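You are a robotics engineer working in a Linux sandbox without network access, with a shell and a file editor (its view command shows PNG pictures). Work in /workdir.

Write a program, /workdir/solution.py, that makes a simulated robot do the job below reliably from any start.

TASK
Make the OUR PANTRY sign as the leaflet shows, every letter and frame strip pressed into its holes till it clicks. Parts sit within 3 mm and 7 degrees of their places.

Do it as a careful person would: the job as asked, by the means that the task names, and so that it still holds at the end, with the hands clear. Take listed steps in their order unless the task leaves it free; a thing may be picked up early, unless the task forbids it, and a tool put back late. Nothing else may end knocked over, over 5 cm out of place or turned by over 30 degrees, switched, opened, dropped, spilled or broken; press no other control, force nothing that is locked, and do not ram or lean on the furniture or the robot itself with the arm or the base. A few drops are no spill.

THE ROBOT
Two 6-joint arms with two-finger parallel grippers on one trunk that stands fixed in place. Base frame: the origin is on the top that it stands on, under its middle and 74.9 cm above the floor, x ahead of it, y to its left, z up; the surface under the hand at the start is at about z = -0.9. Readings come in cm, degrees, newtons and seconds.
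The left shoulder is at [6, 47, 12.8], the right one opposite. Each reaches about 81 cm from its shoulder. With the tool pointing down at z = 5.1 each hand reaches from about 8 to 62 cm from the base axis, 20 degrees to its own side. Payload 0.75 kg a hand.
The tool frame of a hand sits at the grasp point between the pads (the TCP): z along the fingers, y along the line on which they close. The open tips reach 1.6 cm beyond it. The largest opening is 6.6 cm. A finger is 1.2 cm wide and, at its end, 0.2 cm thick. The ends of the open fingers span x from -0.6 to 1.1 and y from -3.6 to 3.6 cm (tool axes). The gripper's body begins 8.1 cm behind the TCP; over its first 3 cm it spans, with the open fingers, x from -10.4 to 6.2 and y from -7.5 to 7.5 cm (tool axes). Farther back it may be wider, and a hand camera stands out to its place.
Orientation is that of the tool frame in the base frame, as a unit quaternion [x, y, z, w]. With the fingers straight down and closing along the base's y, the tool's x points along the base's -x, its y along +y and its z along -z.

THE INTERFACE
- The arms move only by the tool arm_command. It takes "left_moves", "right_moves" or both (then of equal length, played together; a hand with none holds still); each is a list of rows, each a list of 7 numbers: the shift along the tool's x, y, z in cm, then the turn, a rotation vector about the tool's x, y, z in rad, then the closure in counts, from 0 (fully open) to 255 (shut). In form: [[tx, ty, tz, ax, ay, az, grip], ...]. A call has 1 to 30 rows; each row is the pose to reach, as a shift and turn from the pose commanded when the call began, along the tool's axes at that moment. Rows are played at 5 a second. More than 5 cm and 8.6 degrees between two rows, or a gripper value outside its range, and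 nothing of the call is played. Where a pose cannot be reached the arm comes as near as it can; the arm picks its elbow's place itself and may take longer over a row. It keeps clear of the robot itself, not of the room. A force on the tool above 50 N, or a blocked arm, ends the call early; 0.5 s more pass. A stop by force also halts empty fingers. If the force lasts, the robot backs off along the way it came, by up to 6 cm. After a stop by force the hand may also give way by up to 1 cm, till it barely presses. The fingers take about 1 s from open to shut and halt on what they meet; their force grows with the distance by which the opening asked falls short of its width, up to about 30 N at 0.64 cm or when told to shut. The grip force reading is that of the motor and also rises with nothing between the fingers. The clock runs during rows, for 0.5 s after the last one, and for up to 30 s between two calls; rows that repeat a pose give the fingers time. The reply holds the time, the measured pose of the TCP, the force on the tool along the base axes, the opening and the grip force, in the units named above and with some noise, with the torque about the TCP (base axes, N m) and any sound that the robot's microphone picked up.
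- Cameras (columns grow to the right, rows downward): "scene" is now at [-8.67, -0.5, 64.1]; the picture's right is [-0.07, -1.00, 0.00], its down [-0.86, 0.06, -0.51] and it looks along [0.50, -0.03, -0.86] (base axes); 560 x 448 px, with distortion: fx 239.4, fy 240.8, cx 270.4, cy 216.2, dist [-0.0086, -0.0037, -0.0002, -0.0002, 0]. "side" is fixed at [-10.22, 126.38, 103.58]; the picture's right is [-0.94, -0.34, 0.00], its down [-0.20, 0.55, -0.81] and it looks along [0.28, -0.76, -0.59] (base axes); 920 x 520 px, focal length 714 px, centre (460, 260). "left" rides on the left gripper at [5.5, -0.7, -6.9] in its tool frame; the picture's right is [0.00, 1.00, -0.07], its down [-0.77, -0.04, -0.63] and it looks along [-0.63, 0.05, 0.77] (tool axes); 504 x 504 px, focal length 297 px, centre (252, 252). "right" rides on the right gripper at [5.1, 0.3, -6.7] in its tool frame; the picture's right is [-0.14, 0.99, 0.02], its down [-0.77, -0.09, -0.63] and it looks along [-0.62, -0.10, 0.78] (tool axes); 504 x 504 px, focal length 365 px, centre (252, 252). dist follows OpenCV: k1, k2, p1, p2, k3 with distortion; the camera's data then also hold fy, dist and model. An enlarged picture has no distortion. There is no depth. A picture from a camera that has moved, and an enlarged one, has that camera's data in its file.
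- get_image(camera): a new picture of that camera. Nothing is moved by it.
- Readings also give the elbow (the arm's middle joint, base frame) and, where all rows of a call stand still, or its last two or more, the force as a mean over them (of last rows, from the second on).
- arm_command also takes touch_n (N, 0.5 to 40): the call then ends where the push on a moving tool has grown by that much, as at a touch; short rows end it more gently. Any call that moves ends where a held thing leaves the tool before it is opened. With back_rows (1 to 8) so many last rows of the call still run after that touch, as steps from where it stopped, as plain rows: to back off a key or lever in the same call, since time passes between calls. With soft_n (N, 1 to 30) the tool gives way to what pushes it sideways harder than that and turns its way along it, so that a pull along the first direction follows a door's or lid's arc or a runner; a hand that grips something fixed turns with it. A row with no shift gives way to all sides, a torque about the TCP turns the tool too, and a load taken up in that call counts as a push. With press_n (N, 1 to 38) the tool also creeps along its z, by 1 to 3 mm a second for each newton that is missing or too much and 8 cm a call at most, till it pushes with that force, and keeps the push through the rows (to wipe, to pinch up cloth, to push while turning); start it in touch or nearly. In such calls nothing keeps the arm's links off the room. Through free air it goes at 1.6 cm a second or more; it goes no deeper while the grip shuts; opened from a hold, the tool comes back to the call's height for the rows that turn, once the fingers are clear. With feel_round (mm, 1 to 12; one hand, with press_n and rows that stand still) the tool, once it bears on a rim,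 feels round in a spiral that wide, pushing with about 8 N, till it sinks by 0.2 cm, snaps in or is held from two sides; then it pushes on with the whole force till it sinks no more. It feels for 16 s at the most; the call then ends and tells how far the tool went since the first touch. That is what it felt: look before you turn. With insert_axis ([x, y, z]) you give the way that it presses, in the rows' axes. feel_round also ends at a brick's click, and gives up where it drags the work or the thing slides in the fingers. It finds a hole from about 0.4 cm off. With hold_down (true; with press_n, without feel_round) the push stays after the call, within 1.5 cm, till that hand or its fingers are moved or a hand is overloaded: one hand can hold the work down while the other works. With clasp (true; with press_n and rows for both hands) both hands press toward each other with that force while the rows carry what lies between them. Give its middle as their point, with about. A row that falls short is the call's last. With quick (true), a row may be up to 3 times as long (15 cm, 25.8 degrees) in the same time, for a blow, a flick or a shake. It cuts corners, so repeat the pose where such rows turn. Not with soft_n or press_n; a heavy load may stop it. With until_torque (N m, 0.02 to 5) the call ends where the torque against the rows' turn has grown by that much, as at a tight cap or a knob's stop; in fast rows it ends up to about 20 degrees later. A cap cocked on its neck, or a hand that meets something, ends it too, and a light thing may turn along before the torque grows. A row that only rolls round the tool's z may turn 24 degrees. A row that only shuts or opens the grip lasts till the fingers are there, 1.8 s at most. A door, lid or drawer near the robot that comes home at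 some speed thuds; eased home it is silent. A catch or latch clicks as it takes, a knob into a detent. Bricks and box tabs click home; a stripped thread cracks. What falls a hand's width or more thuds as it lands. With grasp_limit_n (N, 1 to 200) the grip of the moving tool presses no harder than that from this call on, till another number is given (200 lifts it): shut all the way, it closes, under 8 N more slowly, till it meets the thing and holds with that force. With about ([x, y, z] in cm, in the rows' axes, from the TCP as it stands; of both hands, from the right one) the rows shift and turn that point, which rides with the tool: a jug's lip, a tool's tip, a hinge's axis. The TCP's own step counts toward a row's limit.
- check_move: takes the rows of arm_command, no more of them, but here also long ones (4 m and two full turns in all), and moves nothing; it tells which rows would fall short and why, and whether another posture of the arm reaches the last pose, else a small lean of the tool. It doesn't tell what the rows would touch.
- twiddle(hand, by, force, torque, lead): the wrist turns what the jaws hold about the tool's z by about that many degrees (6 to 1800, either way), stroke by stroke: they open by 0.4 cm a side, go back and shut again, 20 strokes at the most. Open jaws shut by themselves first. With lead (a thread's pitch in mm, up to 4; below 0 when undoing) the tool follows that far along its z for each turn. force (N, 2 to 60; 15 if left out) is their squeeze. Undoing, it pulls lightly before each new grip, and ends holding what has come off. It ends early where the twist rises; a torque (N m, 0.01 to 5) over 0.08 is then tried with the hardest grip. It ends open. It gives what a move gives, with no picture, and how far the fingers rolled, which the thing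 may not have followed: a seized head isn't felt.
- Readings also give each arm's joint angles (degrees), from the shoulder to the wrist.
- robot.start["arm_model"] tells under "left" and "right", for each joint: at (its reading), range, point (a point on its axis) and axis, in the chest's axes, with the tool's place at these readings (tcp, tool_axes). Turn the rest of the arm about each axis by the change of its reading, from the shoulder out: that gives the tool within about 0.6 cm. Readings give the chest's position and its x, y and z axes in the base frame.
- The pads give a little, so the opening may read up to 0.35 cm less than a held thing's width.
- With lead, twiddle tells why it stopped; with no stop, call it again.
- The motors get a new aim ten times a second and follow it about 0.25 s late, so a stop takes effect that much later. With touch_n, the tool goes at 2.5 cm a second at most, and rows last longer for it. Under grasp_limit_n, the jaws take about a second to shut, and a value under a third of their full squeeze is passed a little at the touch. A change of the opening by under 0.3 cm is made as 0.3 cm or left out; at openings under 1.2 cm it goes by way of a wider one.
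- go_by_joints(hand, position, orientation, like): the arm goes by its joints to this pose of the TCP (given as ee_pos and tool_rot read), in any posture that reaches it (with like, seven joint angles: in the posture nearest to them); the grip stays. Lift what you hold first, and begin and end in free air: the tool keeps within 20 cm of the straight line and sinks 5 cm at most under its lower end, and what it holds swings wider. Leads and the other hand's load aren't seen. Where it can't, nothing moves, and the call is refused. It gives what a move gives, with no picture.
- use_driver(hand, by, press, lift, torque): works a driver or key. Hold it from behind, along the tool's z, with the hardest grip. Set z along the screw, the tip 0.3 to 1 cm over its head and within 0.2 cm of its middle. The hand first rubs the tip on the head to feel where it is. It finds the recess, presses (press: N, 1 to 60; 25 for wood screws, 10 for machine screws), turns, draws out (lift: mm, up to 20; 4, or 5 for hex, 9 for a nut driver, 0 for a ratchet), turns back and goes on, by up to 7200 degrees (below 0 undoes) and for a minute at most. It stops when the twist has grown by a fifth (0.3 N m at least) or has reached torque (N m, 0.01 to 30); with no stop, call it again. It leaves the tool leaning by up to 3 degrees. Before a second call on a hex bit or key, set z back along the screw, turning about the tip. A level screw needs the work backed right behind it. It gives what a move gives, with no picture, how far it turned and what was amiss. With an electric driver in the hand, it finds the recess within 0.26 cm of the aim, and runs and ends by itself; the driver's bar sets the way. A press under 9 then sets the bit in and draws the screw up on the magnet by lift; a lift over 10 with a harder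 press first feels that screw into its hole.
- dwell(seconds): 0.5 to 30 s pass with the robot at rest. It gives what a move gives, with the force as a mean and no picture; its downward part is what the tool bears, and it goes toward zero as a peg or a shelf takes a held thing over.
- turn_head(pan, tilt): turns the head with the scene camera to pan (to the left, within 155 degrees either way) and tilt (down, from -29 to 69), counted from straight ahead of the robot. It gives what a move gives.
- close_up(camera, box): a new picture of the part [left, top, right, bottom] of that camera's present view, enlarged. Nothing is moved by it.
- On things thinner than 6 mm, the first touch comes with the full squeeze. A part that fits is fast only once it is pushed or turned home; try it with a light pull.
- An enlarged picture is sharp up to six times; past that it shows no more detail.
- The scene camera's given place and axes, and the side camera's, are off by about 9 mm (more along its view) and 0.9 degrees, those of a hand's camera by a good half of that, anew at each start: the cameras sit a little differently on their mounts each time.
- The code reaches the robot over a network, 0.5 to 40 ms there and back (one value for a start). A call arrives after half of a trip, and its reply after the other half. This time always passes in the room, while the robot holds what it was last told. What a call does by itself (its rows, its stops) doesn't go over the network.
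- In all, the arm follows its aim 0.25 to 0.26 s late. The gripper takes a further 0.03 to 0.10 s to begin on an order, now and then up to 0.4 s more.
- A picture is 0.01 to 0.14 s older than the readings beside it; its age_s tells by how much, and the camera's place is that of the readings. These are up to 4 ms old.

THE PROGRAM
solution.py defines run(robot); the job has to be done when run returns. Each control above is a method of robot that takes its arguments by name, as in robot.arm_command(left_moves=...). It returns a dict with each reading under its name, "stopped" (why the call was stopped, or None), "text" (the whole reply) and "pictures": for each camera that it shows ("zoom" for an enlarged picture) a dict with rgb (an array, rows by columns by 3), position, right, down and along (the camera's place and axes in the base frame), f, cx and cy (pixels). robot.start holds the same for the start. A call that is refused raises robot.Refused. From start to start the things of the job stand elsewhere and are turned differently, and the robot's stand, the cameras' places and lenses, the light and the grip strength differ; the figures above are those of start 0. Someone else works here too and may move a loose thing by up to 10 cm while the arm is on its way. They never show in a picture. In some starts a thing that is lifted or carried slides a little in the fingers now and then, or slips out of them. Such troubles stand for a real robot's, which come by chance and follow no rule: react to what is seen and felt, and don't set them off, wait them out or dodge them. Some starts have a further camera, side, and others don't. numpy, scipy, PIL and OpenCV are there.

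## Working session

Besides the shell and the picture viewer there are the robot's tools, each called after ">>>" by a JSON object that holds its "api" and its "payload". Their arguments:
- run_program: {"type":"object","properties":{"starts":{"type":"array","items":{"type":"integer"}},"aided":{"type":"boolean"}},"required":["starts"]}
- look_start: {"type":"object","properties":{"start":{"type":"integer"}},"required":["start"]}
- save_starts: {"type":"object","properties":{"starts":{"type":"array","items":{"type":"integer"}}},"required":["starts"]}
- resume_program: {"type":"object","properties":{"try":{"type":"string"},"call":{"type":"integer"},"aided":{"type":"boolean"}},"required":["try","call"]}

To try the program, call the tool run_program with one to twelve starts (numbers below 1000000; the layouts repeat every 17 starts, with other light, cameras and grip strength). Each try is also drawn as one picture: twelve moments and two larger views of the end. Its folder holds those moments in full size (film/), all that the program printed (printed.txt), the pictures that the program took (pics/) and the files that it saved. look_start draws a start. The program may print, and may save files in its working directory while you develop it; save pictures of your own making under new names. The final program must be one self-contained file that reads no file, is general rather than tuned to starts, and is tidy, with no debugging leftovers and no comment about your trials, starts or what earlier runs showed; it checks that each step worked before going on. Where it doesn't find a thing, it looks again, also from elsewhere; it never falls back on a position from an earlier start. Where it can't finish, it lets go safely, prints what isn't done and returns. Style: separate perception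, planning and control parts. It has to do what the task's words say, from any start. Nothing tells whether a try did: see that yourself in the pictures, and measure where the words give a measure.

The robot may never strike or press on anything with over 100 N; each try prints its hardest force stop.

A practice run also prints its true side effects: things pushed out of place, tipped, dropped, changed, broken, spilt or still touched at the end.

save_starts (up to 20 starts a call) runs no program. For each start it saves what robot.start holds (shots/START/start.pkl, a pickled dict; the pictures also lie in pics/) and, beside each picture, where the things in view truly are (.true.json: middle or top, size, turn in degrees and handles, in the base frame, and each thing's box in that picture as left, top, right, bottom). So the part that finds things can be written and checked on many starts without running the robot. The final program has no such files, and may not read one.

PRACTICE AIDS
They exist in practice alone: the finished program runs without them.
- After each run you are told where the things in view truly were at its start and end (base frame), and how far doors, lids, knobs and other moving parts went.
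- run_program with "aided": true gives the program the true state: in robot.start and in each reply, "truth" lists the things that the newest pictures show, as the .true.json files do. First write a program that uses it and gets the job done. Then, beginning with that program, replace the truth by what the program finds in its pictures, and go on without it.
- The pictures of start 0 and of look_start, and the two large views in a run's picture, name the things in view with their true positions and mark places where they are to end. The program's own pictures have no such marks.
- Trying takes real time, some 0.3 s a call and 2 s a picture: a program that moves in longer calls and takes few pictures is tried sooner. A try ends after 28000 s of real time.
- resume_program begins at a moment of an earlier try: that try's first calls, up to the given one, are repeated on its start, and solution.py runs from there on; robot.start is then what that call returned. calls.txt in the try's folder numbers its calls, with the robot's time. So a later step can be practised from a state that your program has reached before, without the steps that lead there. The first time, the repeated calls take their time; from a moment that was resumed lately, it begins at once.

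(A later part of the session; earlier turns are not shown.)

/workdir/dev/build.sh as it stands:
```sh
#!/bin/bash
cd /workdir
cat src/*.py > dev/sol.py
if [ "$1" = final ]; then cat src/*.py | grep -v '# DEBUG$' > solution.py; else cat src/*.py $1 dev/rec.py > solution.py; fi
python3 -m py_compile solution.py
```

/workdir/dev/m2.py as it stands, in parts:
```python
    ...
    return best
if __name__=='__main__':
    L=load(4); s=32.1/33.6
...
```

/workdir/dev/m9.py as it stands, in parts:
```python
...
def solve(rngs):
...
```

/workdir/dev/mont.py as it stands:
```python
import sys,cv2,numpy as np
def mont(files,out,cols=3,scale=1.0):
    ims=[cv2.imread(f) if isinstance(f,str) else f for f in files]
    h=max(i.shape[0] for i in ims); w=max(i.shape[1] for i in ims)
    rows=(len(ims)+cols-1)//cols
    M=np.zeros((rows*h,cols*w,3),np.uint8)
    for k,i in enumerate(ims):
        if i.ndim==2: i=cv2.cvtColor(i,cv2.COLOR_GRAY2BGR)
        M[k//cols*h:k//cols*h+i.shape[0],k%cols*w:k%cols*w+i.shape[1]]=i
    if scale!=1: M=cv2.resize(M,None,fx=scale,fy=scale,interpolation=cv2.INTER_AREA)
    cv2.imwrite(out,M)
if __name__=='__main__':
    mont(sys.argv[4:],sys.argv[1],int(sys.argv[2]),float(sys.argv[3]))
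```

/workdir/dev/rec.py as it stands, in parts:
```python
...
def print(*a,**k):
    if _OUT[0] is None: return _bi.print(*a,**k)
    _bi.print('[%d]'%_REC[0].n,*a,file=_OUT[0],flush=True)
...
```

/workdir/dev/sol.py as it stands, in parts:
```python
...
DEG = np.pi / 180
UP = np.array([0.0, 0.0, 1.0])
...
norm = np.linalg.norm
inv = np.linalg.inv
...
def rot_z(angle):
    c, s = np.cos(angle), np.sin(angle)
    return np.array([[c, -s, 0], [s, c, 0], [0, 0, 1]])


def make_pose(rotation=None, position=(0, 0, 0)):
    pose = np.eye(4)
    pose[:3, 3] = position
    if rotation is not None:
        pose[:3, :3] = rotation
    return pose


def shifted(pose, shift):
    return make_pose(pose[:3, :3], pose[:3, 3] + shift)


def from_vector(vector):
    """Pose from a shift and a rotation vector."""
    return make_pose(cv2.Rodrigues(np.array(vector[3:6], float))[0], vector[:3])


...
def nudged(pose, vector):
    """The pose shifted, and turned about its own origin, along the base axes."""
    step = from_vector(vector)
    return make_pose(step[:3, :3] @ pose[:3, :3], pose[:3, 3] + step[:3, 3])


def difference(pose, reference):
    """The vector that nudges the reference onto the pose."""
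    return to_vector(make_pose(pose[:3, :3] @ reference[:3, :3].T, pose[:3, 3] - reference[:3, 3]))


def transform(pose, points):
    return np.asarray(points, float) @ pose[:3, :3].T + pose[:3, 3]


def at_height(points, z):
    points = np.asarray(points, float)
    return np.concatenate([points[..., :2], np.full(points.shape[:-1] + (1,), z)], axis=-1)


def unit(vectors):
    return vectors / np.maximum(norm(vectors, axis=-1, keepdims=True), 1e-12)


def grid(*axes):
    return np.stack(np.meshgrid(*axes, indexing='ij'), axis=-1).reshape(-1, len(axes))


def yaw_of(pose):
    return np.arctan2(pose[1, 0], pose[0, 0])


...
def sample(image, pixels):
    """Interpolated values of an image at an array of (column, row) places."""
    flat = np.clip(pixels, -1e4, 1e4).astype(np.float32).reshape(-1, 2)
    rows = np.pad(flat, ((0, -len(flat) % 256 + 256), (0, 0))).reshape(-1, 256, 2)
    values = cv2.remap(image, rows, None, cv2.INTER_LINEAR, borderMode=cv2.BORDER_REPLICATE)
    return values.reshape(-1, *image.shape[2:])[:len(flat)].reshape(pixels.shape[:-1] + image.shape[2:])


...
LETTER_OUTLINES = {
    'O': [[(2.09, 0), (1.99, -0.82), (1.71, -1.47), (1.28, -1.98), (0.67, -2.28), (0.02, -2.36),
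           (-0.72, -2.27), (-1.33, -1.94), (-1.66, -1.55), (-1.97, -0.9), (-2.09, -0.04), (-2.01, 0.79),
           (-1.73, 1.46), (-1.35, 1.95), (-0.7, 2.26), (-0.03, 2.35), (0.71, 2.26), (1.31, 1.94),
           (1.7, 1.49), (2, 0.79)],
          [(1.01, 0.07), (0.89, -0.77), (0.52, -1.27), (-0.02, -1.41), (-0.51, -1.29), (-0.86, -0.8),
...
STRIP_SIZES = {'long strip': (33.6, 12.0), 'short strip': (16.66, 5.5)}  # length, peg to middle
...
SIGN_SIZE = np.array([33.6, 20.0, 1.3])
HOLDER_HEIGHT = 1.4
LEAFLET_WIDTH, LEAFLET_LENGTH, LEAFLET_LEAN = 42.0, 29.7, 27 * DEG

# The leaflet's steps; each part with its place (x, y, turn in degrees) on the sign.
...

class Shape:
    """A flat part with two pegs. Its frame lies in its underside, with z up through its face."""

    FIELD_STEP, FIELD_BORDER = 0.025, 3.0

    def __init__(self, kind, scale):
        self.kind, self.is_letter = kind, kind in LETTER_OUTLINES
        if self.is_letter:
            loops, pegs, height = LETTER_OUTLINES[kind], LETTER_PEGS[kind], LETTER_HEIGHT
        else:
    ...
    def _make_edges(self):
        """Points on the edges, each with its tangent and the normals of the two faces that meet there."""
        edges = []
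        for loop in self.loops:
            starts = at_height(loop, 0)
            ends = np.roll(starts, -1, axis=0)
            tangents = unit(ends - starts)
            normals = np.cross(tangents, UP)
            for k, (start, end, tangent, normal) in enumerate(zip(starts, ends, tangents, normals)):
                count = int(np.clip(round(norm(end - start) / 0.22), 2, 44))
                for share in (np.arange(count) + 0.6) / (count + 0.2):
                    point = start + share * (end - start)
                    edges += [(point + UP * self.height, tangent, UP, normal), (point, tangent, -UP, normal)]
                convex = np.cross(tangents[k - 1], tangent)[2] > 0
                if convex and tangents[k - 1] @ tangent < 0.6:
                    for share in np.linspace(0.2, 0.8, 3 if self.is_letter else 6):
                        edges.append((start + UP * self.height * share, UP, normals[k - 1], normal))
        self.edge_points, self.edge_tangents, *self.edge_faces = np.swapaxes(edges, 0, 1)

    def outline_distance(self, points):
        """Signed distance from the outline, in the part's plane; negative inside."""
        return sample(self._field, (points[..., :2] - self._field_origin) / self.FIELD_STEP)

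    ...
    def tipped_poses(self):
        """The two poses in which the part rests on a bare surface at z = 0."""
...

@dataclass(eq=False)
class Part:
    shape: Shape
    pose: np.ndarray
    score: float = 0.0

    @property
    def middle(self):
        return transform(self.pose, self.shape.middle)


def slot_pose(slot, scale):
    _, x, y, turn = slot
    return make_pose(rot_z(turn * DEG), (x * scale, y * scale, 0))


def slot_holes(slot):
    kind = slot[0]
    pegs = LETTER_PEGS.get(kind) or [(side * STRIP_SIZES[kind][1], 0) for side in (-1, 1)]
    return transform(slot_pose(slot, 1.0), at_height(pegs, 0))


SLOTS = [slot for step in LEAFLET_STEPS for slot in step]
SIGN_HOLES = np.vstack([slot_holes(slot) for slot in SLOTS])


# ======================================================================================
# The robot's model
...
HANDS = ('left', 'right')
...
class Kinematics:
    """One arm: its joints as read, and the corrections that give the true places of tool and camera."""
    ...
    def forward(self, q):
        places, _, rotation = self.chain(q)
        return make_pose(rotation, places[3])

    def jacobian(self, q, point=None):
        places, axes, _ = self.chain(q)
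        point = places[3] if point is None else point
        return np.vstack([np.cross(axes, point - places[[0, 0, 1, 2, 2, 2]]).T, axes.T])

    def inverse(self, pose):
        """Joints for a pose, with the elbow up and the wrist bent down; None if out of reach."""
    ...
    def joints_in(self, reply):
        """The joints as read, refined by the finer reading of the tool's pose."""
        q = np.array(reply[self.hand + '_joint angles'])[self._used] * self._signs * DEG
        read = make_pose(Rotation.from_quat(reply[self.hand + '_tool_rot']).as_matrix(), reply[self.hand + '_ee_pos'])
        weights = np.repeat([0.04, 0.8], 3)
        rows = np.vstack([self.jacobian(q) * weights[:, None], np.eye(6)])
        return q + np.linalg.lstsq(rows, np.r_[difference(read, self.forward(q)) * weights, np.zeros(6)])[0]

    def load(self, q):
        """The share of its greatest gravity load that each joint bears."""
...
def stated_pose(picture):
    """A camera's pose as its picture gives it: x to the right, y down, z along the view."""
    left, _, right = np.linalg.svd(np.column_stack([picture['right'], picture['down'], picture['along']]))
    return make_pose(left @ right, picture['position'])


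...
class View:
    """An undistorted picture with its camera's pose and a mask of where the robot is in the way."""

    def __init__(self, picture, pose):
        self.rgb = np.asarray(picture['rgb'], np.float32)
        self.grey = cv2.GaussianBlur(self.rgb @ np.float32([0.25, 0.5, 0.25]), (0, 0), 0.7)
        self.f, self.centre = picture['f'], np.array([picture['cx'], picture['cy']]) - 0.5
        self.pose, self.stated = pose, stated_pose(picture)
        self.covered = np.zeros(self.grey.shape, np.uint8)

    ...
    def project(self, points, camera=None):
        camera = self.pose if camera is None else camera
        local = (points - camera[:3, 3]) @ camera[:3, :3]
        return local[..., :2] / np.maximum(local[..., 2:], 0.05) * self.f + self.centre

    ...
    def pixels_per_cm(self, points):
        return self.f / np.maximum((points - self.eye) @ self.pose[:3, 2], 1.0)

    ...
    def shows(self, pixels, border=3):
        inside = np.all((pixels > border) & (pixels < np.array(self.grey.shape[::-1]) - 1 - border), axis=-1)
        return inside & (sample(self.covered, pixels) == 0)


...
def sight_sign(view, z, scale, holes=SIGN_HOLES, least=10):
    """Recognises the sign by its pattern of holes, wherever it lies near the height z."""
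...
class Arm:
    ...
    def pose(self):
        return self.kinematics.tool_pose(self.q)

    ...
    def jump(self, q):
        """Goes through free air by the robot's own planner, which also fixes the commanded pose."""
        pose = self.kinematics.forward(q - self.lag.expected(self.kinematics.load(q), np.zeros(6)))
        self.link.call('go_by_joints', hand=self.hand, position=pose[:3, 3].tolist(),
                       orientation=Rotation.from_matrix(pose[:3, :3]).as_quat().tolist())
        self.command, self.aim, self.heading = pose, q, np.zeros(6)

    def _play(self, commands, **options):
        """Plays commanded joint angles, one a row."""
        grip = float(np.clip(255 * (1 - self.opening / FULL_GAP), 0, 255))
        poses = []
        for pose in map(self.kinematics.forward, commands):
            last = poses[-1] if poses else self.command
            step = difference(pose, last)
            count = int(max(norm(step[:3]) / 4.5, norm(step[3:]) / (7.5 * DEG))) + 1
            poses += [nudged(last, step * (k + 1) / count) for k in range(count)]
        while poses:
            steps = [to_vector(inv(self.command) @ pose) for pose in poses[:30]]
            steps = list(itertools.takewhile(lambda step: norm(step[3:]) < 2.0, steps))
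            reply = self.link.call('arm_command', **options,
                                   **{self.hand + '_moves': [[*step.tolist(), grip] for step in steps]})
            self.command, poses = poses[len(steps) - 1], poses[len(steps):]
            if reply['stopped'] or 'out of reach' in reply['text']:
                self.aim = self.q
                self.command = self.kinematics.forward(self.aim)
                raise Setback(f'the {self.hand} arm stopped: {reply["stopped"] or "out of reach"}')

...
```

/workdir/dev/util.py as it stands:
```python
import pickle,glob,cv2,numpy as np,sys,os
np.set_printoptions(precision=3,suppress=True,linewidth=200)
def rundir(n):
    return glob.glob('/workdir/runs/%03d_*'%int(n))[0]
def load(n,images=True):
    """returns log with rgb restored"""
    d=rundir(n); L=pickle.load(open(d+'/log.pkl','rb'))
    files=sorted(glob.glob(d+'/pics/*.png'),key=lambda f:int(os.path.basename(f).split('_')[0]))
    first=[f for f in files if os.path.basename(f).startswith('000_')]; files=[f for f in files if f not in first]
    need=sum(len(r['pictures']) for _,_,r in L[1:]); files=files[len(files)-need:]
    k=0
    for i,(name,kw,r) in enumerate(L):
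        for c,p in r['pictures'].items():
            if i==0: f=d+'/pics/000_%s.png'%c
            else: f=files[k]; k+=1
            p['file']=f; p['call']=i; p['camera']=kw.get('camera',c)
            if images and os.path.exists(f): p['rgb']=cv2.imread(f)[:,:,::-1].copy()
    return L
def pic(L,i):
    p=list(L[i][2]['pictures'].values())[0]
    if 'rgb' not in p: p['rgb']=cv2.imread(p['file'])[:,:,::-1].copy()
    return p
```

View /workdir/dev/a.jpg

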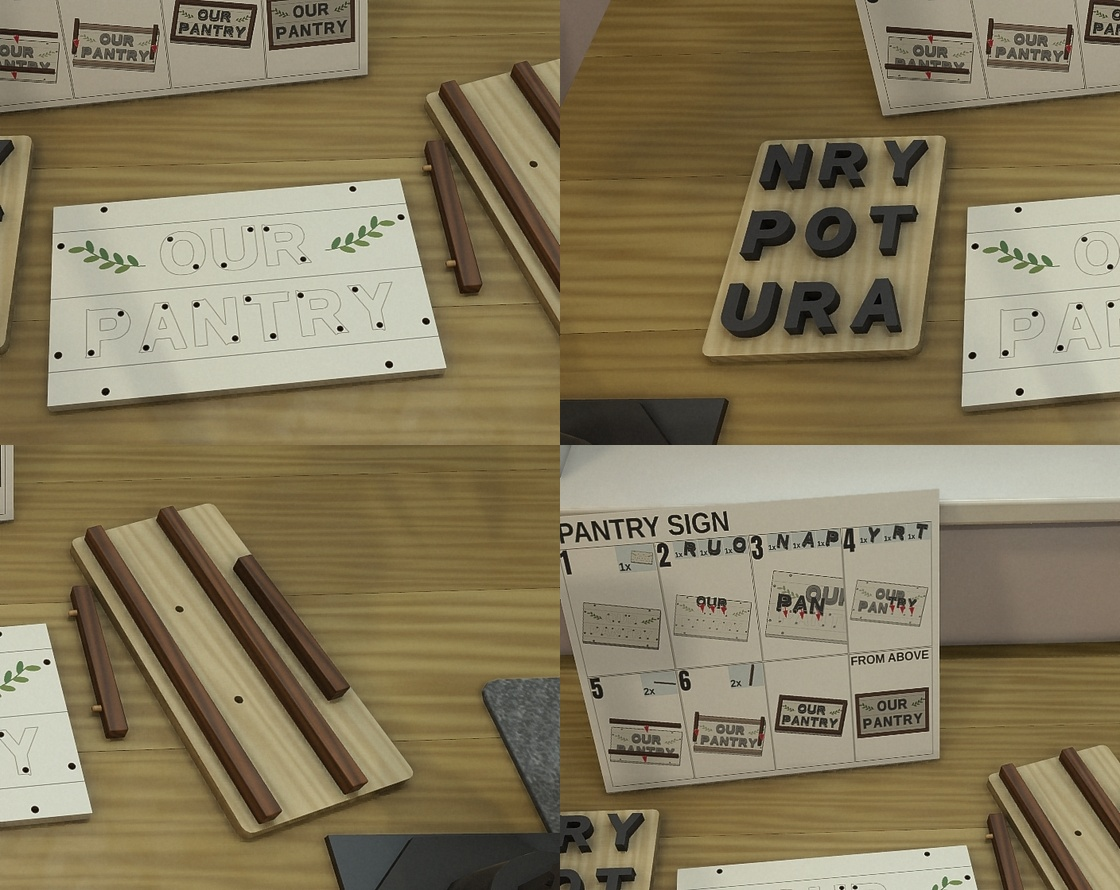

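View /workdir/dev/b.jpg

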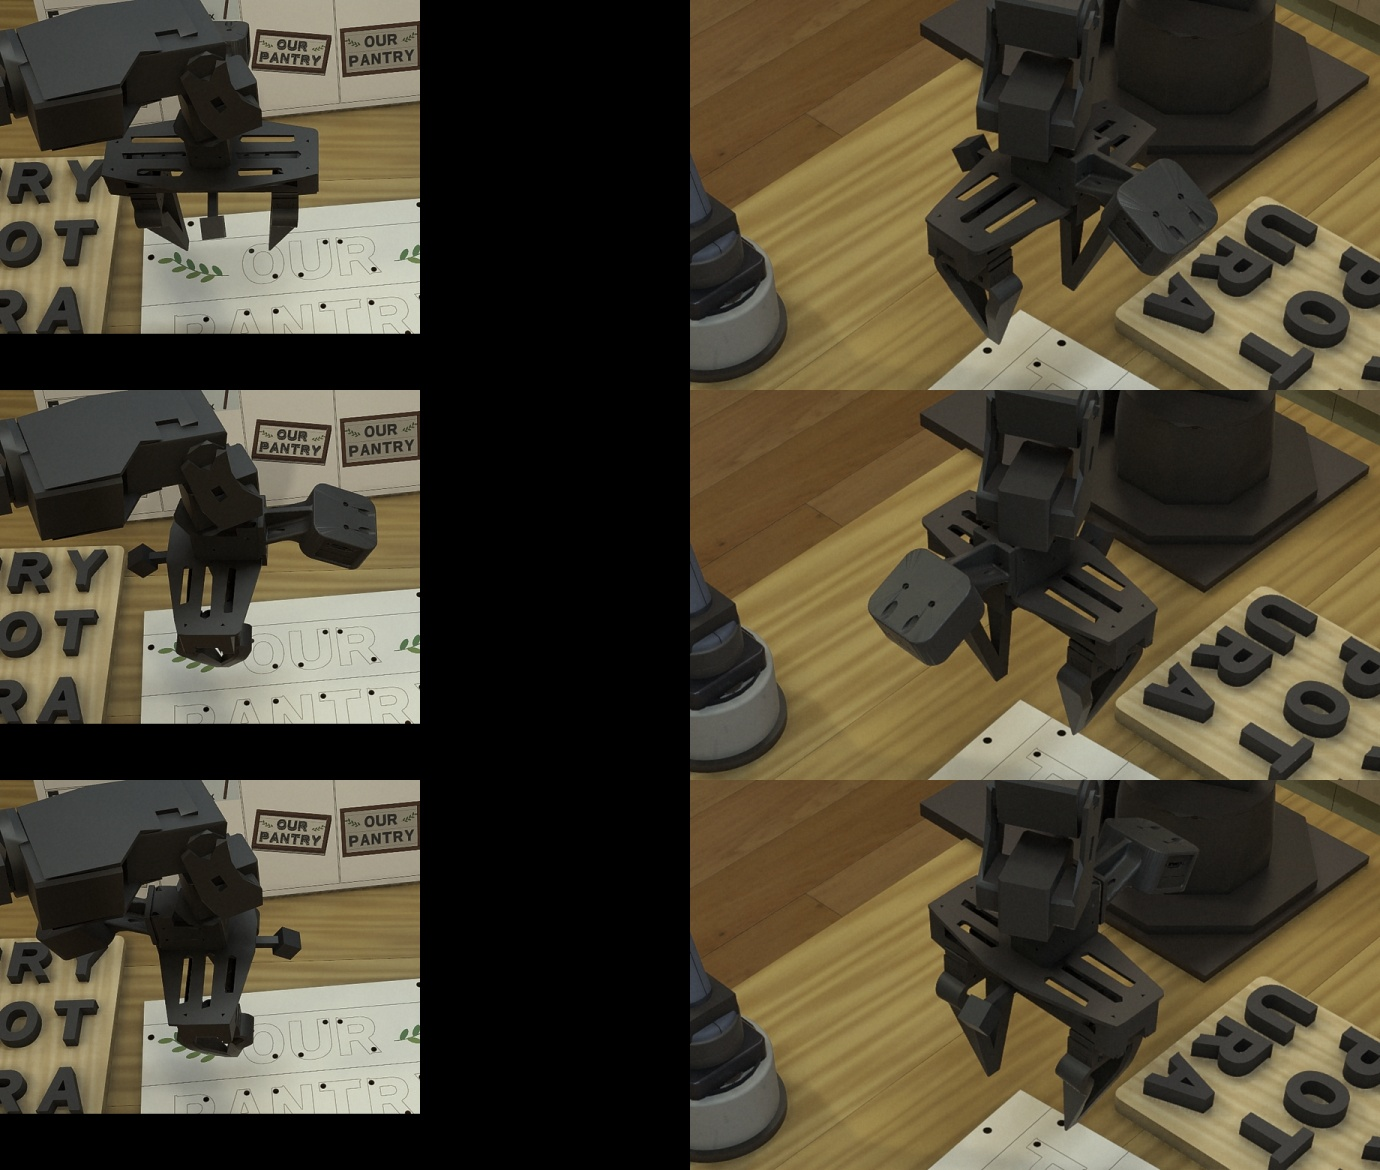

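```bash
cd /workdir && cat > dev/t2.py <<'E'
import sys; sys.path.insert(0,'dev')
from util import *
from sol import *
L=load(7,False)
for t in L[0][2]['truth']: print(t)
print(L[104][2]['text'])
E
python3 dev/t2.py | cut -c1-260; cat src/10_kitdata.py | sed -n 14,24p
```

```text
{'name': 'sign board', 'centre': [27.0, 0.8, 0.0], 'size': [33.3, 19.8, 1.3], 'yaw': -85.0, 'tilt': 0, 'foot_top_z': [-0.7, 0.6]}
{'name': 'o-shaped letter', 'centre': [32.2, 30.2, 1.0], 'size': [4.1, 4.6, 2.2], 'yaw': 92.0, 'tilt': 0, 'foot_top_z': [-0.1, 2.1]}
{'name': 'u-shaped letter', 'centre': [24.2, 35.5, 1.0], 'size': [4.0, 4.6, 2.2], 'yaw': -88.0, 'tilt': 0, 'foot_top_z': [-0.1, 2.1]}
{'name': 'r-shaped letter', 'centre': [39.9, 30.4, 1.0], 'size': [4.0, 4.6, 2.2], 'yaw': -88.0, 'tilt': 0, 'foot_top_z': [-0.1, 2.1]}
{'name': 'p-shaped letter', 'centre': [31.9, 35.8, 1.0], 'size': [3.8, 4.6, 2.2], 'yaw': -89.0, 'tilt': 0, 'foot_top_z': [-0.1, 2.1]}
{'name': 'a-shaped letter', 'centre': [24.6, 24.4, 1.0], 'size': [4.1, 4.7, 2.2], 'yaw': -88.0, 'tilt': 0, 'foot_top_z': [-0.1, 2.1]}
{'name': 'n-shaped letter', 'centre': [39.7, 36.0, 1.0], 'size': [3.8, 4.6, 2.2], 'yaw': 92.0, 'tilt': 0, 'foot_top_z': [-0.1, 2.1]}
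{'name': 't-shaped letter', 'centre': [32.3, 24.7, 1.0], 'size': [4.0, 4.6, 2.2], 'yaw': -88.0, 'tilt': 0, 'foot_top_z': [-0.1, 2.1]}
{'name': 'r-shaped letter', 'centre': [24.4, 29.9, 1.0], 'size': [4.0, 4.6, 2.2], 'yaw': -88.0, 'tilt': 0, 'foot_top_z': [-0.1, 2.1]}
{'name': 'y-shaped letter', 'centre': [40.0, 24.9, 1.0], 'size': [4.1, 4.6, 2.2], 'yaw': -88.0, 'tilt': 0, 'foot_top_z': [-0.1, 2.1]}
{'name': 'long frame strip', 'centre': [33.5, -25.9, 1.2], 'size': [33.3, 1.6, 2.6], 'yaw': -162.0, 'tilt': 0, 'foot_top_z': [-0.1, 2.5]}
{'name': 'long frame strip', 'centre': [36.1, -33.8, 1.2], 'size': [33.3, 1.6, 2.6], 'yaw': -162.0, 'tilt': 0, 'foot_top_z': [-0.1, 2.5]}
{'name': 'short frame strip', 'centre': [34.6, -19.1, 0.1], 'size': [1.6, 16.5, 2.6], 'yaw': 94.0, 'tilt': 90, 'foot_top_z': [-0.7, 0.9]}
{'name': 'short frame strip', 'centre': [37.4, -37.8, 1.2], 'size': [1.6, 16.5, 2.6], 'yaw': 108.0, 'tilt': 0, 'foot_top_z': [-0.1, 2.5]}
{'name': 'letter board', 'centre': [32.1, 30.2, 0.0], 'size': [18.3, 23.3, 1.4], 'yaw': -88.0, 'tilt': 0, 'foot_top_z': [-0.7, 0.7]}
{'name': 'pantry sign leaflet', 'centre': [59.6, 9.0, 12.6], 'size': [42.0, 19.3, 26.5], 'yaw': -83.0, 'tilt': 0, 'foot_top_z': [-0.7, 25.8]}
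t: 186.0
left_ee_pos: [24.77, 7.06, 2.1]
left_tool_rot: [0.003, 1.0, -0.017, 0.009]
left_force: [-0.6, -0.3, 11.5]
left_mean force: [0.18, 0.38, 11.16]
left_moment: [0.24, 0.1, 0.0]
left_finger_gap: 0.0
left_finger_force: 26.0
left_joint angles: [64.9, 24.3, 0.0, 97.2, -0.2, 56.4, 64.6]
left_elbow: [13.5, 30.9, 37.69]
right_ee_pos: [26.03, -57.98, 22.21]
right_tool_rot: [0.0, 1.0, 0.0, 0.003]
right_force: [2.0, -2.3, 1.0]
right_mean force: [3.04, -1.84, 1.44]
right_moment: [0.05, -0.04, 0.04]
right_finger_gap: 6.6
right_finger_force: 0.0
right_joint angles: [-28.9, -24.9, 0.0, 115.6, 0.1, 89.1, -29.0]
right_elbow: [-0.29, -43.49, 42.5]
left joints allow a turn about the tool's z of: [240.0, -110.0]
chest position: [0.01, -0.01, 12.8]
chest axes: [[1.0, 0.0, 0.0001], [0.0, 1.0, 0.0], [-0.0001, 0.0, 1.0]]
head pan, tilt: [0.0, 57.0]
           (1.45, -1.89), (0.84, -2.22), (0.03, -2.34), (-0.74, -2.26), (-1.42, -2.02), (-1.84, -1.48),
           (-2.04, -0.86)]],
    'R': [[(-2.05, 2.19), (0.5, 2.2), (1.18, 2), (1.62, 1.56), (1.8, 0.79), (1.56, 0.04), (0.96, -0.43),
           (2.05, -2.18), (0.8, -2.2), (-0.15, -0.62), (-0.93, -0.62), (-0.93, -2.18), (-2.04, -2.18)],
          [(-0.93, 1.31), (0.24, 1.3), (0.6, 1.1), (0.64, 0.61), (0.3, 0.3), (-0.93, 0.3)]],
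    'P': [[(-1.92, 2.25), (0.52, 2.26), (1.31, 2.05), (1.72, 1.54), (1.94, 0.78), (1.71, -0.05),
           (1.18, -0.55), (0.57, -0.76), (-0.73, -0.76), (-0.77, -2.25), (-1.93, -2.27)],
          [(-0.74, 1.32), (0.35, 1.31), (0.67, 1.04), (0.68, 0.51), (0.38, 0.19), (-0.75, 0.17)]],
    'A': [[(-0.57, 2.31), (0.58, 2.31), (2.04, -2.3), (0.97, -2.29), (0.64, -1.19), (-0.61, -1.19),
           (-0.97, -2.29), (-2.04, -2.31)],
          [(0.01, 0.99), (0.39, -0.25), (-0.36, -0.25)]],
```

```bash
cd /workdir && cat > dev/t3.py <<'E'
import sys; sys.path.insert(0,'dev')
from util import *
from sol import *
def replay(L,h):
    k=Kinematics(L[0][2],h); cmd=k.forward(k.joints_in(L[0][2])); out=[]
    for i,(n,kw,r) in enumerate(L):
        if 'refused' in r: continue
        if n=='go_by_joints' and kw['hand']==h: cmd=make_pose(Rotation.from_quat(kw['orientation']).as_matrix(),kw['position'])
        elif n=='arm_command' and h+'_moves' in kw:
            cmd=cmd@from_vector(kw[h+'_moves'][-1][:6]); q=k.joints_in(r); J=k.jacobian(q)
            F=np.array(r.get(h+'_mean force',r[h+'_force'])); tau=J.T@np.r_[F/100,r[h+'_moment']]
            out.append((i,q,k.inverse(cmd),tau,k.load(q)))
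    return [np.array(x) for x in zip(*out)]
if __name__=='__main__':
  L=load(7,False)
  for h in HANDS:
    I,Q,C,T,G=replay(L,h)
    for j in range(6):
        A=np.column_stack([T[:,j],G[:,j],np.ones(len(I))]); y=(Q-C)[:,j]/DEG
        w=np.linalg.lstsq(A,y)[0]; print(h,j,w,'res',np.std(y-A@w).round(3),'sd',y.std().round(3),'tau sd',T[:,j].std().round(2))
    for i,q,c,t in zip(I,Q,C,T):
        if 100<i<109 or 138<i<146: print(i,(q-c)/DEG,t)
E
python3 dev/t3.py
```

```text
left 0 [ 0.134  0.    -0.006] res 0.162 sd 0.166 tau sd 0.26
left 1 [ 0.2   -0.37   1.044] res 0.529 sd 0.814 tau sd 3.07
left 2 [0.262 0.449 0.001] res 0.253 sd 0.479 tau sd 1.52
left 3 [0.556 1.238 0.067] res 0.231 sd 0.283 tau sd 0.09
left 4 [0.201 1.077 0.125] res 0.398 sd 0.443 tau sd 0.9
left 5 [-1.07   0.    -0.013] res 0.294 sd 0.296 tau sd 0.03
101 [-0.136  0.258  0.061  0.227  0.199 -0.097] [ 0.045 -0.856 -0.625  0.052  0.051 -0.036]
102 [-0.136  0.371 -0.01   0.209  0.29  -0.095] [ 0.05  -0.744 -0.21   0.087  0.236  0.013]
103 [-0.112  0.4   -0.164  0.203  0.284 -0.085] [-0.04  -0.751 -0.411  0.     0.122 -0.009]
104 [-0.108  0.153 -0.294  0.205  0.644 -0.084] [ 0.143 -4.635 -2.586  0.068  0.229  0.001]
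105 [-0.121 -0.217 -0.34   0.267  0.931 -0.101] [-0.14  -6.495 -2.822 -0.018  0.869  0.041]
106 [-0.103 -0.728 -0.358  0.182  1.253 -0.076] [ 0.073 -8.49  -3.009 -0.013  1.523  0.037]
107 [-0.075 -1.458 -0.237  0.109  1.494  0.01 ] [  0.007 -12.023  -3.935  -0.093   2.337   0.051]
108 [-0.043 -2.049 -0.351  0.058  2.059  0.14 ] [  0.014 -15.687  -4.593  -0.106   3.391   0.106]
right 0 [ 0.118  0.    -0.053] res 0.118 sd 0.122 tau sd 0.28
right 1 [ 0.204 -0.377  1.07 ] res 0.583 sd 0.797 tau sd 2.64
right 2 [ 0.295  1.867 -1.14 ] res 0.264 sd 0.497 tau sd 1.29
right 3 [0.83  0.812 0.01 ] res 0.19 sd 0.242 tau sd 0.12
right 4 [0.263 1.03  0.022] res 0.439 sd 0.498 tau sd 0.93
right 5 [ 2.11   0.    -0.073] res 0.201 sd 0.21 tau sd 0.03
139 [-0.175  0.386 -0.102  0.124  0.377 -0.248] [ 0.062 -0.862 -0.715 -0.088 -0.028 -0.071]
140 [-0.174  0.462  0.009  0.109  0.27  -0.244] [-0.003 -0.669 -0.433 -0.024  0.074  0.009]
141 [-0.19   0.272 -0.107  0.117  0.429 -0.252] [ 0.079 -2.027 -0.694 -0.027  0.45  -0.021]
142 [-0.181  0.004 -0.277  0.102  0.695 -0.245] [ 0.066 -4.104 -1.356 -0.04   0.881 -0.021]
143 [-0.181 -0.279 -0.448  0.102  1.149 -0.245] [ 0.042 -6.168 -1.594 -0.02   1.574 -0.011]
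144 [-0.191 -0.673 -0.642  0.113  1.661 -0.251] [ -0.183 -10.227  -2.943  -0.116   2.288  -0.011]
145 [-0.208 -1.231 -0.802  0.145  2.29  -0.219] [ -0.155 -12.923  -3.32   -0.144   3.17   -0.032]
```

```bash
cd /workdir && python3 - <<'E'
import re
s=open('src/11_kit.py').read()
s=s.replace('''class Shape:
    """A flat part with two pegs.''','''@dataclass
class Edges:
    """Points on a body's edges as one eye sees them. Each has the direction, across its edge and the line of
    sight, in which the picture gets lighter, and is either on the body's outline or on a crease."""
    points: np.ndarray
    lighter: np.ndarray
    outline: np.ndarray

    def __getitem__(self, chosen):
        return Edges(self.points[chosen], self.lighter[chosen], self.outline[chosen])

    def __add__(self, other):
        return Edges(np.vstack([self.points, other.points]), np.vstack([self.lighter, other.lighter]),
                     np.r_[self.outline, other.outline])

    def placed(self, pose):
        return Edges(transform(pose, self.points), self.lighter @ pose[:3, :3].T, self.outline)


def across_edges(points, tangents, side, eye):
    """Directions at right angles to the edges and to the lines of sight, toward the given side."""
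    across = unit(np.cross(tangents, eye - points))
    return across * np.sign((across * side).sum(axis=1, keepdims=True))


class Shape:
    """A flat part with two pegs.''')
s=s.replace('''        self.edge_points, self.edge_tangents, *self.edge_faces = np.swapaxes(edges, 0, 1)
''','''        self._edges = np.swapaxes(edges, 0, 1)

    def edges_from(self, eye):
        """The part is darker than its ground, and a letter's face is lighter than its sides."""
        points, tangents, first, second = self._edges
        facing = [(normal * unit(eye - points)).sum(axis=1) for normal in (first, second)]
        outline = facing[0] * facing[1] < 0
        seen = outline | ((first[:, 2] > 0.5) & (facing[0] > 0) & (facing[1] > 0.2) & self.is_letter)
        (points, tangents, first, second), outline = self._edges[:, seen], outline[seen]
        side = np.where(outline[:, None], first + second, -second)
        edges = Edges(points, across_edges(points, tangents, side, eye), outline)
        return edges[~self.hides(points + 0.06 * (first + second), eye, 0.0)]
''')
s=s.replace('''        return transform(self.pose, self.shape.middle)
''','''        return transform(self.pose, self.shape.middle)

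    def edges_from(self, eye, others=()):
        edges = self.shape.edges_from(transform(inv(self.pose), eye)).placed(self.pose)
        for other in others:
            if other is not self:
                edges = edges[~other.hides(edges.points, eye)]
        return edges

    def hides(self, points, eye, margin=0.12):
        to_part = inv(self.pose)
        return self.shape.hides(transform(to_part, points), transform(to_part, eye), margin)

    def distance(self, points):
        return self.shape.distance(transform(inv(self.pose), points))
''')
s+='''class Board:
    """The sign with the parts that sit on it. Its frame lies in the middle of its face, with x along the words."""

    def __init__(self, scale):
        self.scale, self.half_size, self.middle = scale, SIGN_SIZE[:2] * scale / 2, np.zeros(3)
        self.seated = {}
        corners = at_height(np.array([(-1, -1), (1, -1), (1, 1), (-1, 1), (-1, -1)]) * self.half_size, 0)
        rim = [(point, np.cross(UP, unit(b - a))) for a, b in zip(corners, corners[1:])
               for point in np.linspace(a, b, 42)[1:-1]]
        rays = [rot_z(k * np.pi / 6)[:, 0] for k in range(12)]
        holes = [((hole + ray * HOLE_RADIUS[slot[0] in STRIP_SIZES]) * scale, ray)
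                 for slot in SLOTS for hole in slot_holes(slot) for ray in rays]
        self._points, self._lighter = np.swapaxes(rim + holes, 0, 1)

    def edges_from(self, eye):
        lighter = across_edges(self._points, np.cross(self._lighter, UP), self._lighter, eye)
        edges, parts = Edges(self._points, lighter, np.ones(len(lighter), bool)), list(self.seated.values())
        for part in parts:
            edges = edges[~part.hides(edges.points, eye)]
        return sum((part.edges_from(eye, parts) for part in parts), edges)


'''
s=s.replace("HOLDER_HEIGHT = 1.4\n","HOLDER_HEIGHT = 1.4\nHOLE_RADIUS = (0.28, 0.33)  # for letters, for strips\n")
open('src/11_kit.py','w').write(s)

s=open('src/30_views.py').read()
s=s.replace('''    def __init__(self, picture, pose):
''','''    def __init__(self, picture, pose, slack=0.04):
''').replace('''        self.pose, self.stated = pose, stated_pose(picture)
''','''        self.pose, self.stated, self.slack = pose, stated_pose(picture), slack
''').replace('''"""An undistorted picture with its camera's pose and a mask of where the robot is in the way."""''','''"""An undistorted picture with its camera's pose, the doubt (slack) about that pose,
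    and a mask of where the robot is in the way."""''')
open('src/30_views.py','w').write(s)
E
cat > src/31_parts.py <<'E'
def find_edges(view, edges, reach):
    """For each edge point: how far along its direction the picture shows the edge, and whether it is clear."""
    pixels, pixel = view.project(edges.points), 1 / view.pixels_per_cm(edges.points)
    way = view.project(edges.points + edges.lighter * pixel[:, None]) - pixels

    def grey(steps):
        return sample(view.grey, pixels[:, None] + steps[..., None] * way[:, None])

    shares = np.linspace(-1, 1, 33)
    steps = np.maximum(reach / pixel, 2)[:, None] * shares
    best = ((grey(steps + 1) - grey(steps - 1)) * (1 - 0.3 * shares ** 2)).argmax(axis=1)
    step = steps[np.arange(len(best)), best]
    profile = grey(step[:, None] + np.arange(-2, 3))
    before, peak, after = (profile[:, 2:] - profile[:, :3]).T
    step = step + np.clip(0.5 * (before - after) / np.minimum(before - 2 * peak + after, -1e-6), -1, 1)
    clear = (peak > 3 + np.where(edges.outline, 0.1, 0.03) * profile[:, 3]) & (abs(shares[best]) < 1)
    return step * pixel, clear


def shown_edges(view, part, others):
    edges = part.edges_from(view.eye, others)
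    return edges[view.shows(view.project(edges.points), 5) & ((edges.points - view.eye) @ view.pose[:3, 2] > 1)]


def support(part, views, others=()):
    """The share of the part's outline that the pictures bear out."""
    hits = []
    for view in views:
        edges = shown_edges(view, part, others)
        edges = edges[edges.outline]
        offsets, clear = find_edges(view, edges, 0.2)
        hits += list(clear & (abs(offsets) < 0.05 + 0.6 / view.pixels_per_cm(edges.points) + view.slack))
    return sum(hits) / max(len(hits), 20)


def fit_part(guess, spread, views, others=(), reaches=(0.45, 0.3, 0.2, 0.12, 0.08)):
    """Lays a part's edges onto those in the pictures. The spread (shift and turn along the base axes)
    tells how far it may lie from the guess."""
    middle = make_pose(position=guess.shape.middle)
    spread = np.r_[spread, np.repeat([view.slack for view in views], 3)]
    state = np.zeros(len(spread))

    def moved(slip=0.0):
        return Part(guess.shape, shifted(nudged(guess.pose @ middle, state), slip) @ inv(middle))

    for reach in reaches:
        rows, misses, noises = [], [], []
        for index, view in enumerate(views):
            slip = slice(6 + 3 * index, 9 + 3 * index)
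            part = moved(state[slip])
            edges = shown_edges(view, part, others)
            offsets, clear = find_edges(view, edges, reach)
            edges = edges[clear]
            block = np.zeros((len(edges.points), len(state)))
            block[:, :3] = block[:, slip] = edges.lighter
            block[:, 3:6] = np.cross(edges.points - part.middle, edges.lighter)
            rows.append(block * spread)
            misses.append(offsets[clear] + block @ state)
            noises.append(np.hypot(0.4 / view.pixels_per_cm(edges.points), 0.03))
        rows, misses, noises = np.vstack(rows), np.concatenate(misses), np.concatenate(noises)
        for tolerance in reach * np.array([1, 0.5, 0.3, 0.2]):
            weights = 1 / (1 + ((misses - rows @ (state / spread)) / np.maximum(tolerance, noises)) ** 2) / noises ** 2
            state = spread * np.linalg.solve((rows.T * weights) @ rows + np.eye(len(state)), rows.T * weights @ misses)
    part = moved()
    part.score = support(part, views, others)
    return part


def spread_of(level, height, tilt, turn):
    """Doubt about a pose: sideways and in height in cm, tilt and turn in degrees."""
    return np.array([level, level, height, tilt * DEG, tilt * DEG, turn * DEG])


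class Patch:
    """A picture's gradients, laid flat on a level square round a centre, in which to look for outlines."""

    CELL = 0.25

    def __init__(self, view, centre, reach, body_radius):
        self.view, self.centre = view, centre
        self.reach, self.radius = int(reach / self.CELL), int(body_radius / self.CELL) + 8
        cells = np.arange(-2 * (self.reach + self.radius), 2 * (self.reach + self.radius) + 1) * self.CELL / 2
        pixels = view.project(centre + at_height(grid(cells, cells), 0)).reshape(len(cells), len(cells), 2)
        flat = cv2.GaussianBlur(np.log(sample(view.grey, pixels) + 15), (0, 0), 1.7)
        slopes = np.stack(np.gradient(flat), axis=-1)[::2, ::2] * view.shows(pixels[::2, ::2])[..., None]
        self.slopes = np.float32(slopes / (norm(slopes, axis=-1, keepdims=True) + 0.04))

    def matches(self, part):
        """How well the part's outline fits at each shift from its pose."""
        eye = self.view.eye
        edges = part.edges_from(eye)
        edges = edges[edges.outline]
        flat = eye + (edges.points - eye) * (self.centre[2] - eye[2]) / (edges.points[:, 2:] - eye[2])
        cells = np.clip(np.int32(np.round((flat - self.centre)[:, :2] / self.CELL)) + self.radius, 0, 2 * self.radius)
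        (top, left), (bottom, right) = cells.min(axis=0), cells.max(axis=0) + 1
        template = np.zeros((bottom - top, right - left, 2), np.float32)
        np.add.at(template, tuple((cells - (top, left)).T), unit(edges.lighter[:, :2]) / len(cells))
        window = self.slopes[top:bottom + 2 * self.reach, left:right + 2 * self.reach]
        return cv2.matchTemplate(window, template, cv2.TM_CCORR)

    def candidates(self, shape, poses, least, count):
        """The best places for the shape, which is tried in each of the poses."""
        poses = [shifted(pose, at_height(self.centre - transform(pose, shape.middle), 0)) for pose in poses]
        scores = np.array([self.matches(Part(shape, pose)) for pose in poses])
        best = scores.max(axis=0)
        peaks = np.argwhere((best >= cv2.dilate(best, np.ones((9, 9), np.uint8))) & (best > least))
        peaks = sorted(map(tuple, peaks), key=lambda peak: -best[peak])[:count]
        return [Part(shape, shifted(poses[scores[:, row, column].argmax()],
                                    at_height((np.array([row, column]) - self.reach) * self.CELL, 0)), best[row, column])
                for row, column in peaks]


def resting_poses(shape, table, tipped):
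    """The ways a part may lie: pegged into its holder or tipped over on the table, at every turn."""
    lies = shape.tipped_poses() if tipped else [make_pose(position=UP * HOLDER_HEIGHT * shape.scale)]
    reversible = len(shape.symmetries) == 2
    step = min(0.5 / norm(shape.half_size), 10 * DEG)
    turns = np.arange(0, np.pi if reversible else 2 * np.pi, step)
    return [make_pose(rot_z(turn), UP * table) @ lie for lie in lies[:1 + shape.is_letter] for turn in turns]


def colour_of(part, view):
    """Median colour just inside the part's outline."""
    edges = shown_edges(view, part, ())
    edges = edges[edges.outline]
    return np.median(sample(view.rgb, view.project(edges.points - 0.35 * edges.lighter)), axis=0)


def overlap(part, other):
    """Whether two parts would fill the same room."""
    reach = np.linspace(-0.9, 0.9, 9)
    inner = at_height(grid(reach, reach) * part.shape.half_size, part.shape.height / 2)
    inner = inner[part.shape.outline_distance(inner) < -0.1]
    return np.mean(other.distance(transform(part.pose, inner)) < 0.45) > 0.2


def search(view, shapes, table, centre, reach, tipped):
    """Parts of these shapes that lie within the reach of a centre, the best borne out first."""
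    found = []
    for shape in shapes:
        poses = resting_poses(shape, table, tipped)
        patch = Patch(view, at_height(centre, transform(poses[0], shape.middle)[2]), reach, norm(shape.half_size))
        for candidate in patch.candidates(shape, poses, 0.33, 6):
            part = fit_part(candidate, spread_of(1, 0.1, 1, 8), [view])
            part.raw = candidate.score  # DEBUG
            found.append(part)
    return sorted(found, key=lambda part: -part.score)


E
dev/build.sh; cat > dev/t4.py <<'E'
import sys,time; sys.path.insert(0,'dev')
from util import *
from sol import *
from mont import mont
def draw(v,parts,z=2,others=()):
    im=cv2.resize(np.uint8(v.rgb[:,:,::-1]),None,fx=z,fy=z,interpolation=cv2.INTER_CUBIC)
    cs,_=cv2.findContours(cv2.resize(v.covered,None,fx=z,fy=z),cv2.RETR_LIST,cv2.CHAIN_APPROX_SIMPLE); cv2.drawContours(im,cs,-1,(255,100,0),1)
    for p in parts:
        e=shown_edges(v,p,others)
        for uv,o in zip(v.project(e.points),e.outline): cv2.circle(im,tuple(np.int32(((uv+.5)*z-.5)*16)),12,(0,255,0) if o else (0,0,255),-1,cv2.LINE_AA,4)
    return im
if __name__=='__main__':
    L=load(7); cam=stated_pose(pic(L,5)); V=[View(pic(L,i),cam) for i in (6,7,8)]
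    s=sight_sign(V[0],.7,1.); sc=33.3/33.6; C=s.camera.copy(); C[:3,3]*=sc; sign=make_pose(rot_z(-85*DEG),(27,.8,.6)); cam=sign@C
    for v in V: v.pose=cam
    table=.6-1.3*sc; ims=[]
    b=fit_part(Part(Board(sc),nudged(sign,[.2,.1,0,0,0,.01])),spread_of(1,.1,.3,3),V[:1]); print(b.score,difference(b.pose,sign)); 
    for v,kinds,c in((V[1],LETTER_OUTLINES,(32,30)),(V[2],STRIP_SIZES,(34,-28))):
        S=[Shape(k,sc) for k in kinds]; t=time.time(); F=[]
        for tipped in (0,1): F+=search(v,S,table,c,13,tipped); print(time.time()-t)
        F.sort(key=lambda p:-p.score); K=[]
        for p in F[:26]:
            o=any(overlap(p,k) for k in K); print(p.shape.kind,round(p.score,2),round(float(p.raw),2),p.middle,round(yaw_of(p.pose)/DEG),colour_of(p,v),o)
            if not o: K.append(p)
        ims.append(draw(v,K))
    mont(ims,'dev/a.jpg',2,.75)
E
python3 dev/t4.py
```

```text
1.0 [-0.001 -0.003 -0.004 -0.     0.    -0.   ]
0.8451361656188965
2.165992498397827
Y 1.0 0.7 [40.115 24.845  1.404] -88 [53.16  53.781 50.369] False
Y 1.0 0.71 [40.701 25.152  0.673] -88 [53.408 53.656 50.693] True
O 0.96 0.69 [32.315 30.26   1.303] 92 [48.643 48.414 46.751] False
U 0.95 0.71 [24.383 35.6    1.348] -89 [51.938 51.371 47.371] False
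U 0.95 0.64 [24.556 35.802  0.921] -88 [51.797 51.188 48.984] True
T 0.94 0.68 [32.346 24.759  1.399] -89 [47.647 46.021 42.127] False
T 0.94 0.64 [32.816 25.037  0.715] -88 [47.258 46.245 42.023] True
P 0.87 0.61 [32.038 35.747  1.347] -89 [49.438 48.652 46.984] False
N 0.86 0.6 [40.27  36.369  0.771] 92 [46.016 45.354 44.28 ] False
N 0.86 0.6 [39.874 36.054  1.34 ] 91 [45.708 45.328 43.881] True
A 0.85 0.58 [24.631 24.429  1.383] -89 [54.454 54.078 52.602] False
P 0.83 0.57 [40.066 30.559  1.293] -88 [49.517 49.253 47.543] False
R 0.82 0.5 [24.484 29.983  1.396] -89 [52.386 51.98  49.437] False
O 0.81 0.67 [32.697 30.51   0.73 ] 79 [49.754 49.312 47.314] True
R 0.8 0.55 [40.419 30.651  0.794] -92 [49.469 48.888 47.375] True
P 0.79 0.58 [32.314 36.015  0.869] -89 [49.898 48.821 47.493] True
R 0.78 0.52 [39.969 30.372  1.367] -89 [49.267 49.059 47.585] True
R 0.77 0.51 [24.777 30.252  0.845] -92 [52.383 51.658 49.225] True
Y 0.73 0.59 [32.392 37.283  0.76 ] -120 [50.871 50.057 47.418] True
Y 0.7 0.6 [24.773 31.594  0.75 ] -119 [52.774 52.362 49.577] True
U 0.69 0.58 [39.767 36.072  1.314] -92 [46.576 46.    44.564] True
P 0.68 0.55 [24.846 30.412  0.813] -85 [52.948 52.417 50.004] True
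O 0.67 0.6 [24.334 35.538  1.417] 90 [53.641 53.    49.844] True
R 0.67 0.53 [40.604 36.52   0.8  ] 96 [46.125 45.562 44.33 ] True
P 0.66 0.57 [24.51  35.591  0.572] 103 [52.376 51.719 48.25 ] True
R 0.65 0.43 [31.929 35.533  1.447] -89 [51.359 50.195 48.441] True
0.5257434844970703
1.0249378681182861
long strip 1.0 0.71 [ 33.397 -25.98    1.478] 18 [82.309 53.809 31.578] False
long strip 1.0 0.71 [ 35.985 -33.94    1.439] 18 [69.037 46.414 26.682] False
short strip 1.0 0.71 [ 37.293 -37.921   1.426] 17 [53.078 37.197 22.796] False
short strip 1.0 0.71 [ 38.248 -38.78    0.013] 19 [55.198 39.16  22.292] True
long strip 0.99 0.68 [ 36.758 -34.775   0.022] 20 [75.183 51.588 31.397] True
long strip 0.99 0.67 [ 34.151 -26.652   0.022] 19 [85.15  62.732 38.915] True
short strip 0.89 0.65 [ 41.248 -23.421   1.497] 18 [85.282 65.439 49.883] True
short strip 0.89 0.67 [ 28.693 -37.424  -0.04 ] 18 [70.941 47.484 26.094] True
short strip 0.89 0.67 [ 26.075 -29.294  -0.027] 18 [84.341 56.992 33.262] True
short strip 0.89 0.65 [ 45.153 -32.094  -0.023] 19 [81.123 60.969 45.715] True
short strip 0.89 0.65 [ 42.527 -23.962  -0.013] 19 [85.754 65.052 48.611] True
short strip 0.89 0.66 [ 43.835 -31.37    1.468] 18 [80.143 58.844 44.231] True
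short strip 0.89 0.65 [ 25.421 -28.558   1.487] 18 [79.294 52.815 31.312] True
short strip 0.89 0.65 [ 28.008 -36.504   1.458] 18 [69.902 45.273 24.098] True
long strip 0.85 0.63 [ 34.914 -34.25    1.479] 19 [72.726 57.967 30.284] True
long strip 0.83 0.63 [ 32.298 -26.316   1.505] 18 [80.75  63.774 34.083] True
short strip 0.83 0.6 [ 26.899 -36.889   1.435] 18 [73.352 58.825 31.077] True
long strip 0.83 0.63 [ 35.54  -35.2    -0.022] 19 [72.052 56.289 29.505] True
long strip 0.83 0.62 [ 32.902 -27.07   -0.004] 19 [79.859 61.963 35.354] True
short strip 0.82 0.62 [ 27.524 -37.801  -0.022] 18 [72.877 58.622 30.984] True
long strip 0.73 0.54 [ 37.059 -25.744  -0.034] 18 [96.04  74.625 55.402] True
long strip 0.72 0.54 [ 35.825 -25.184   1.493] 18 [98.801 75.34  55.207] True
long strip 0.71 0.51 [ 29.798 -27.127   1.503] 18 [91.795 70.711 54.045] True
long strip 0.68 0.52 [ 29.88  -28.059  -0.024] 18 [93.752 72.67  54.722] True
```

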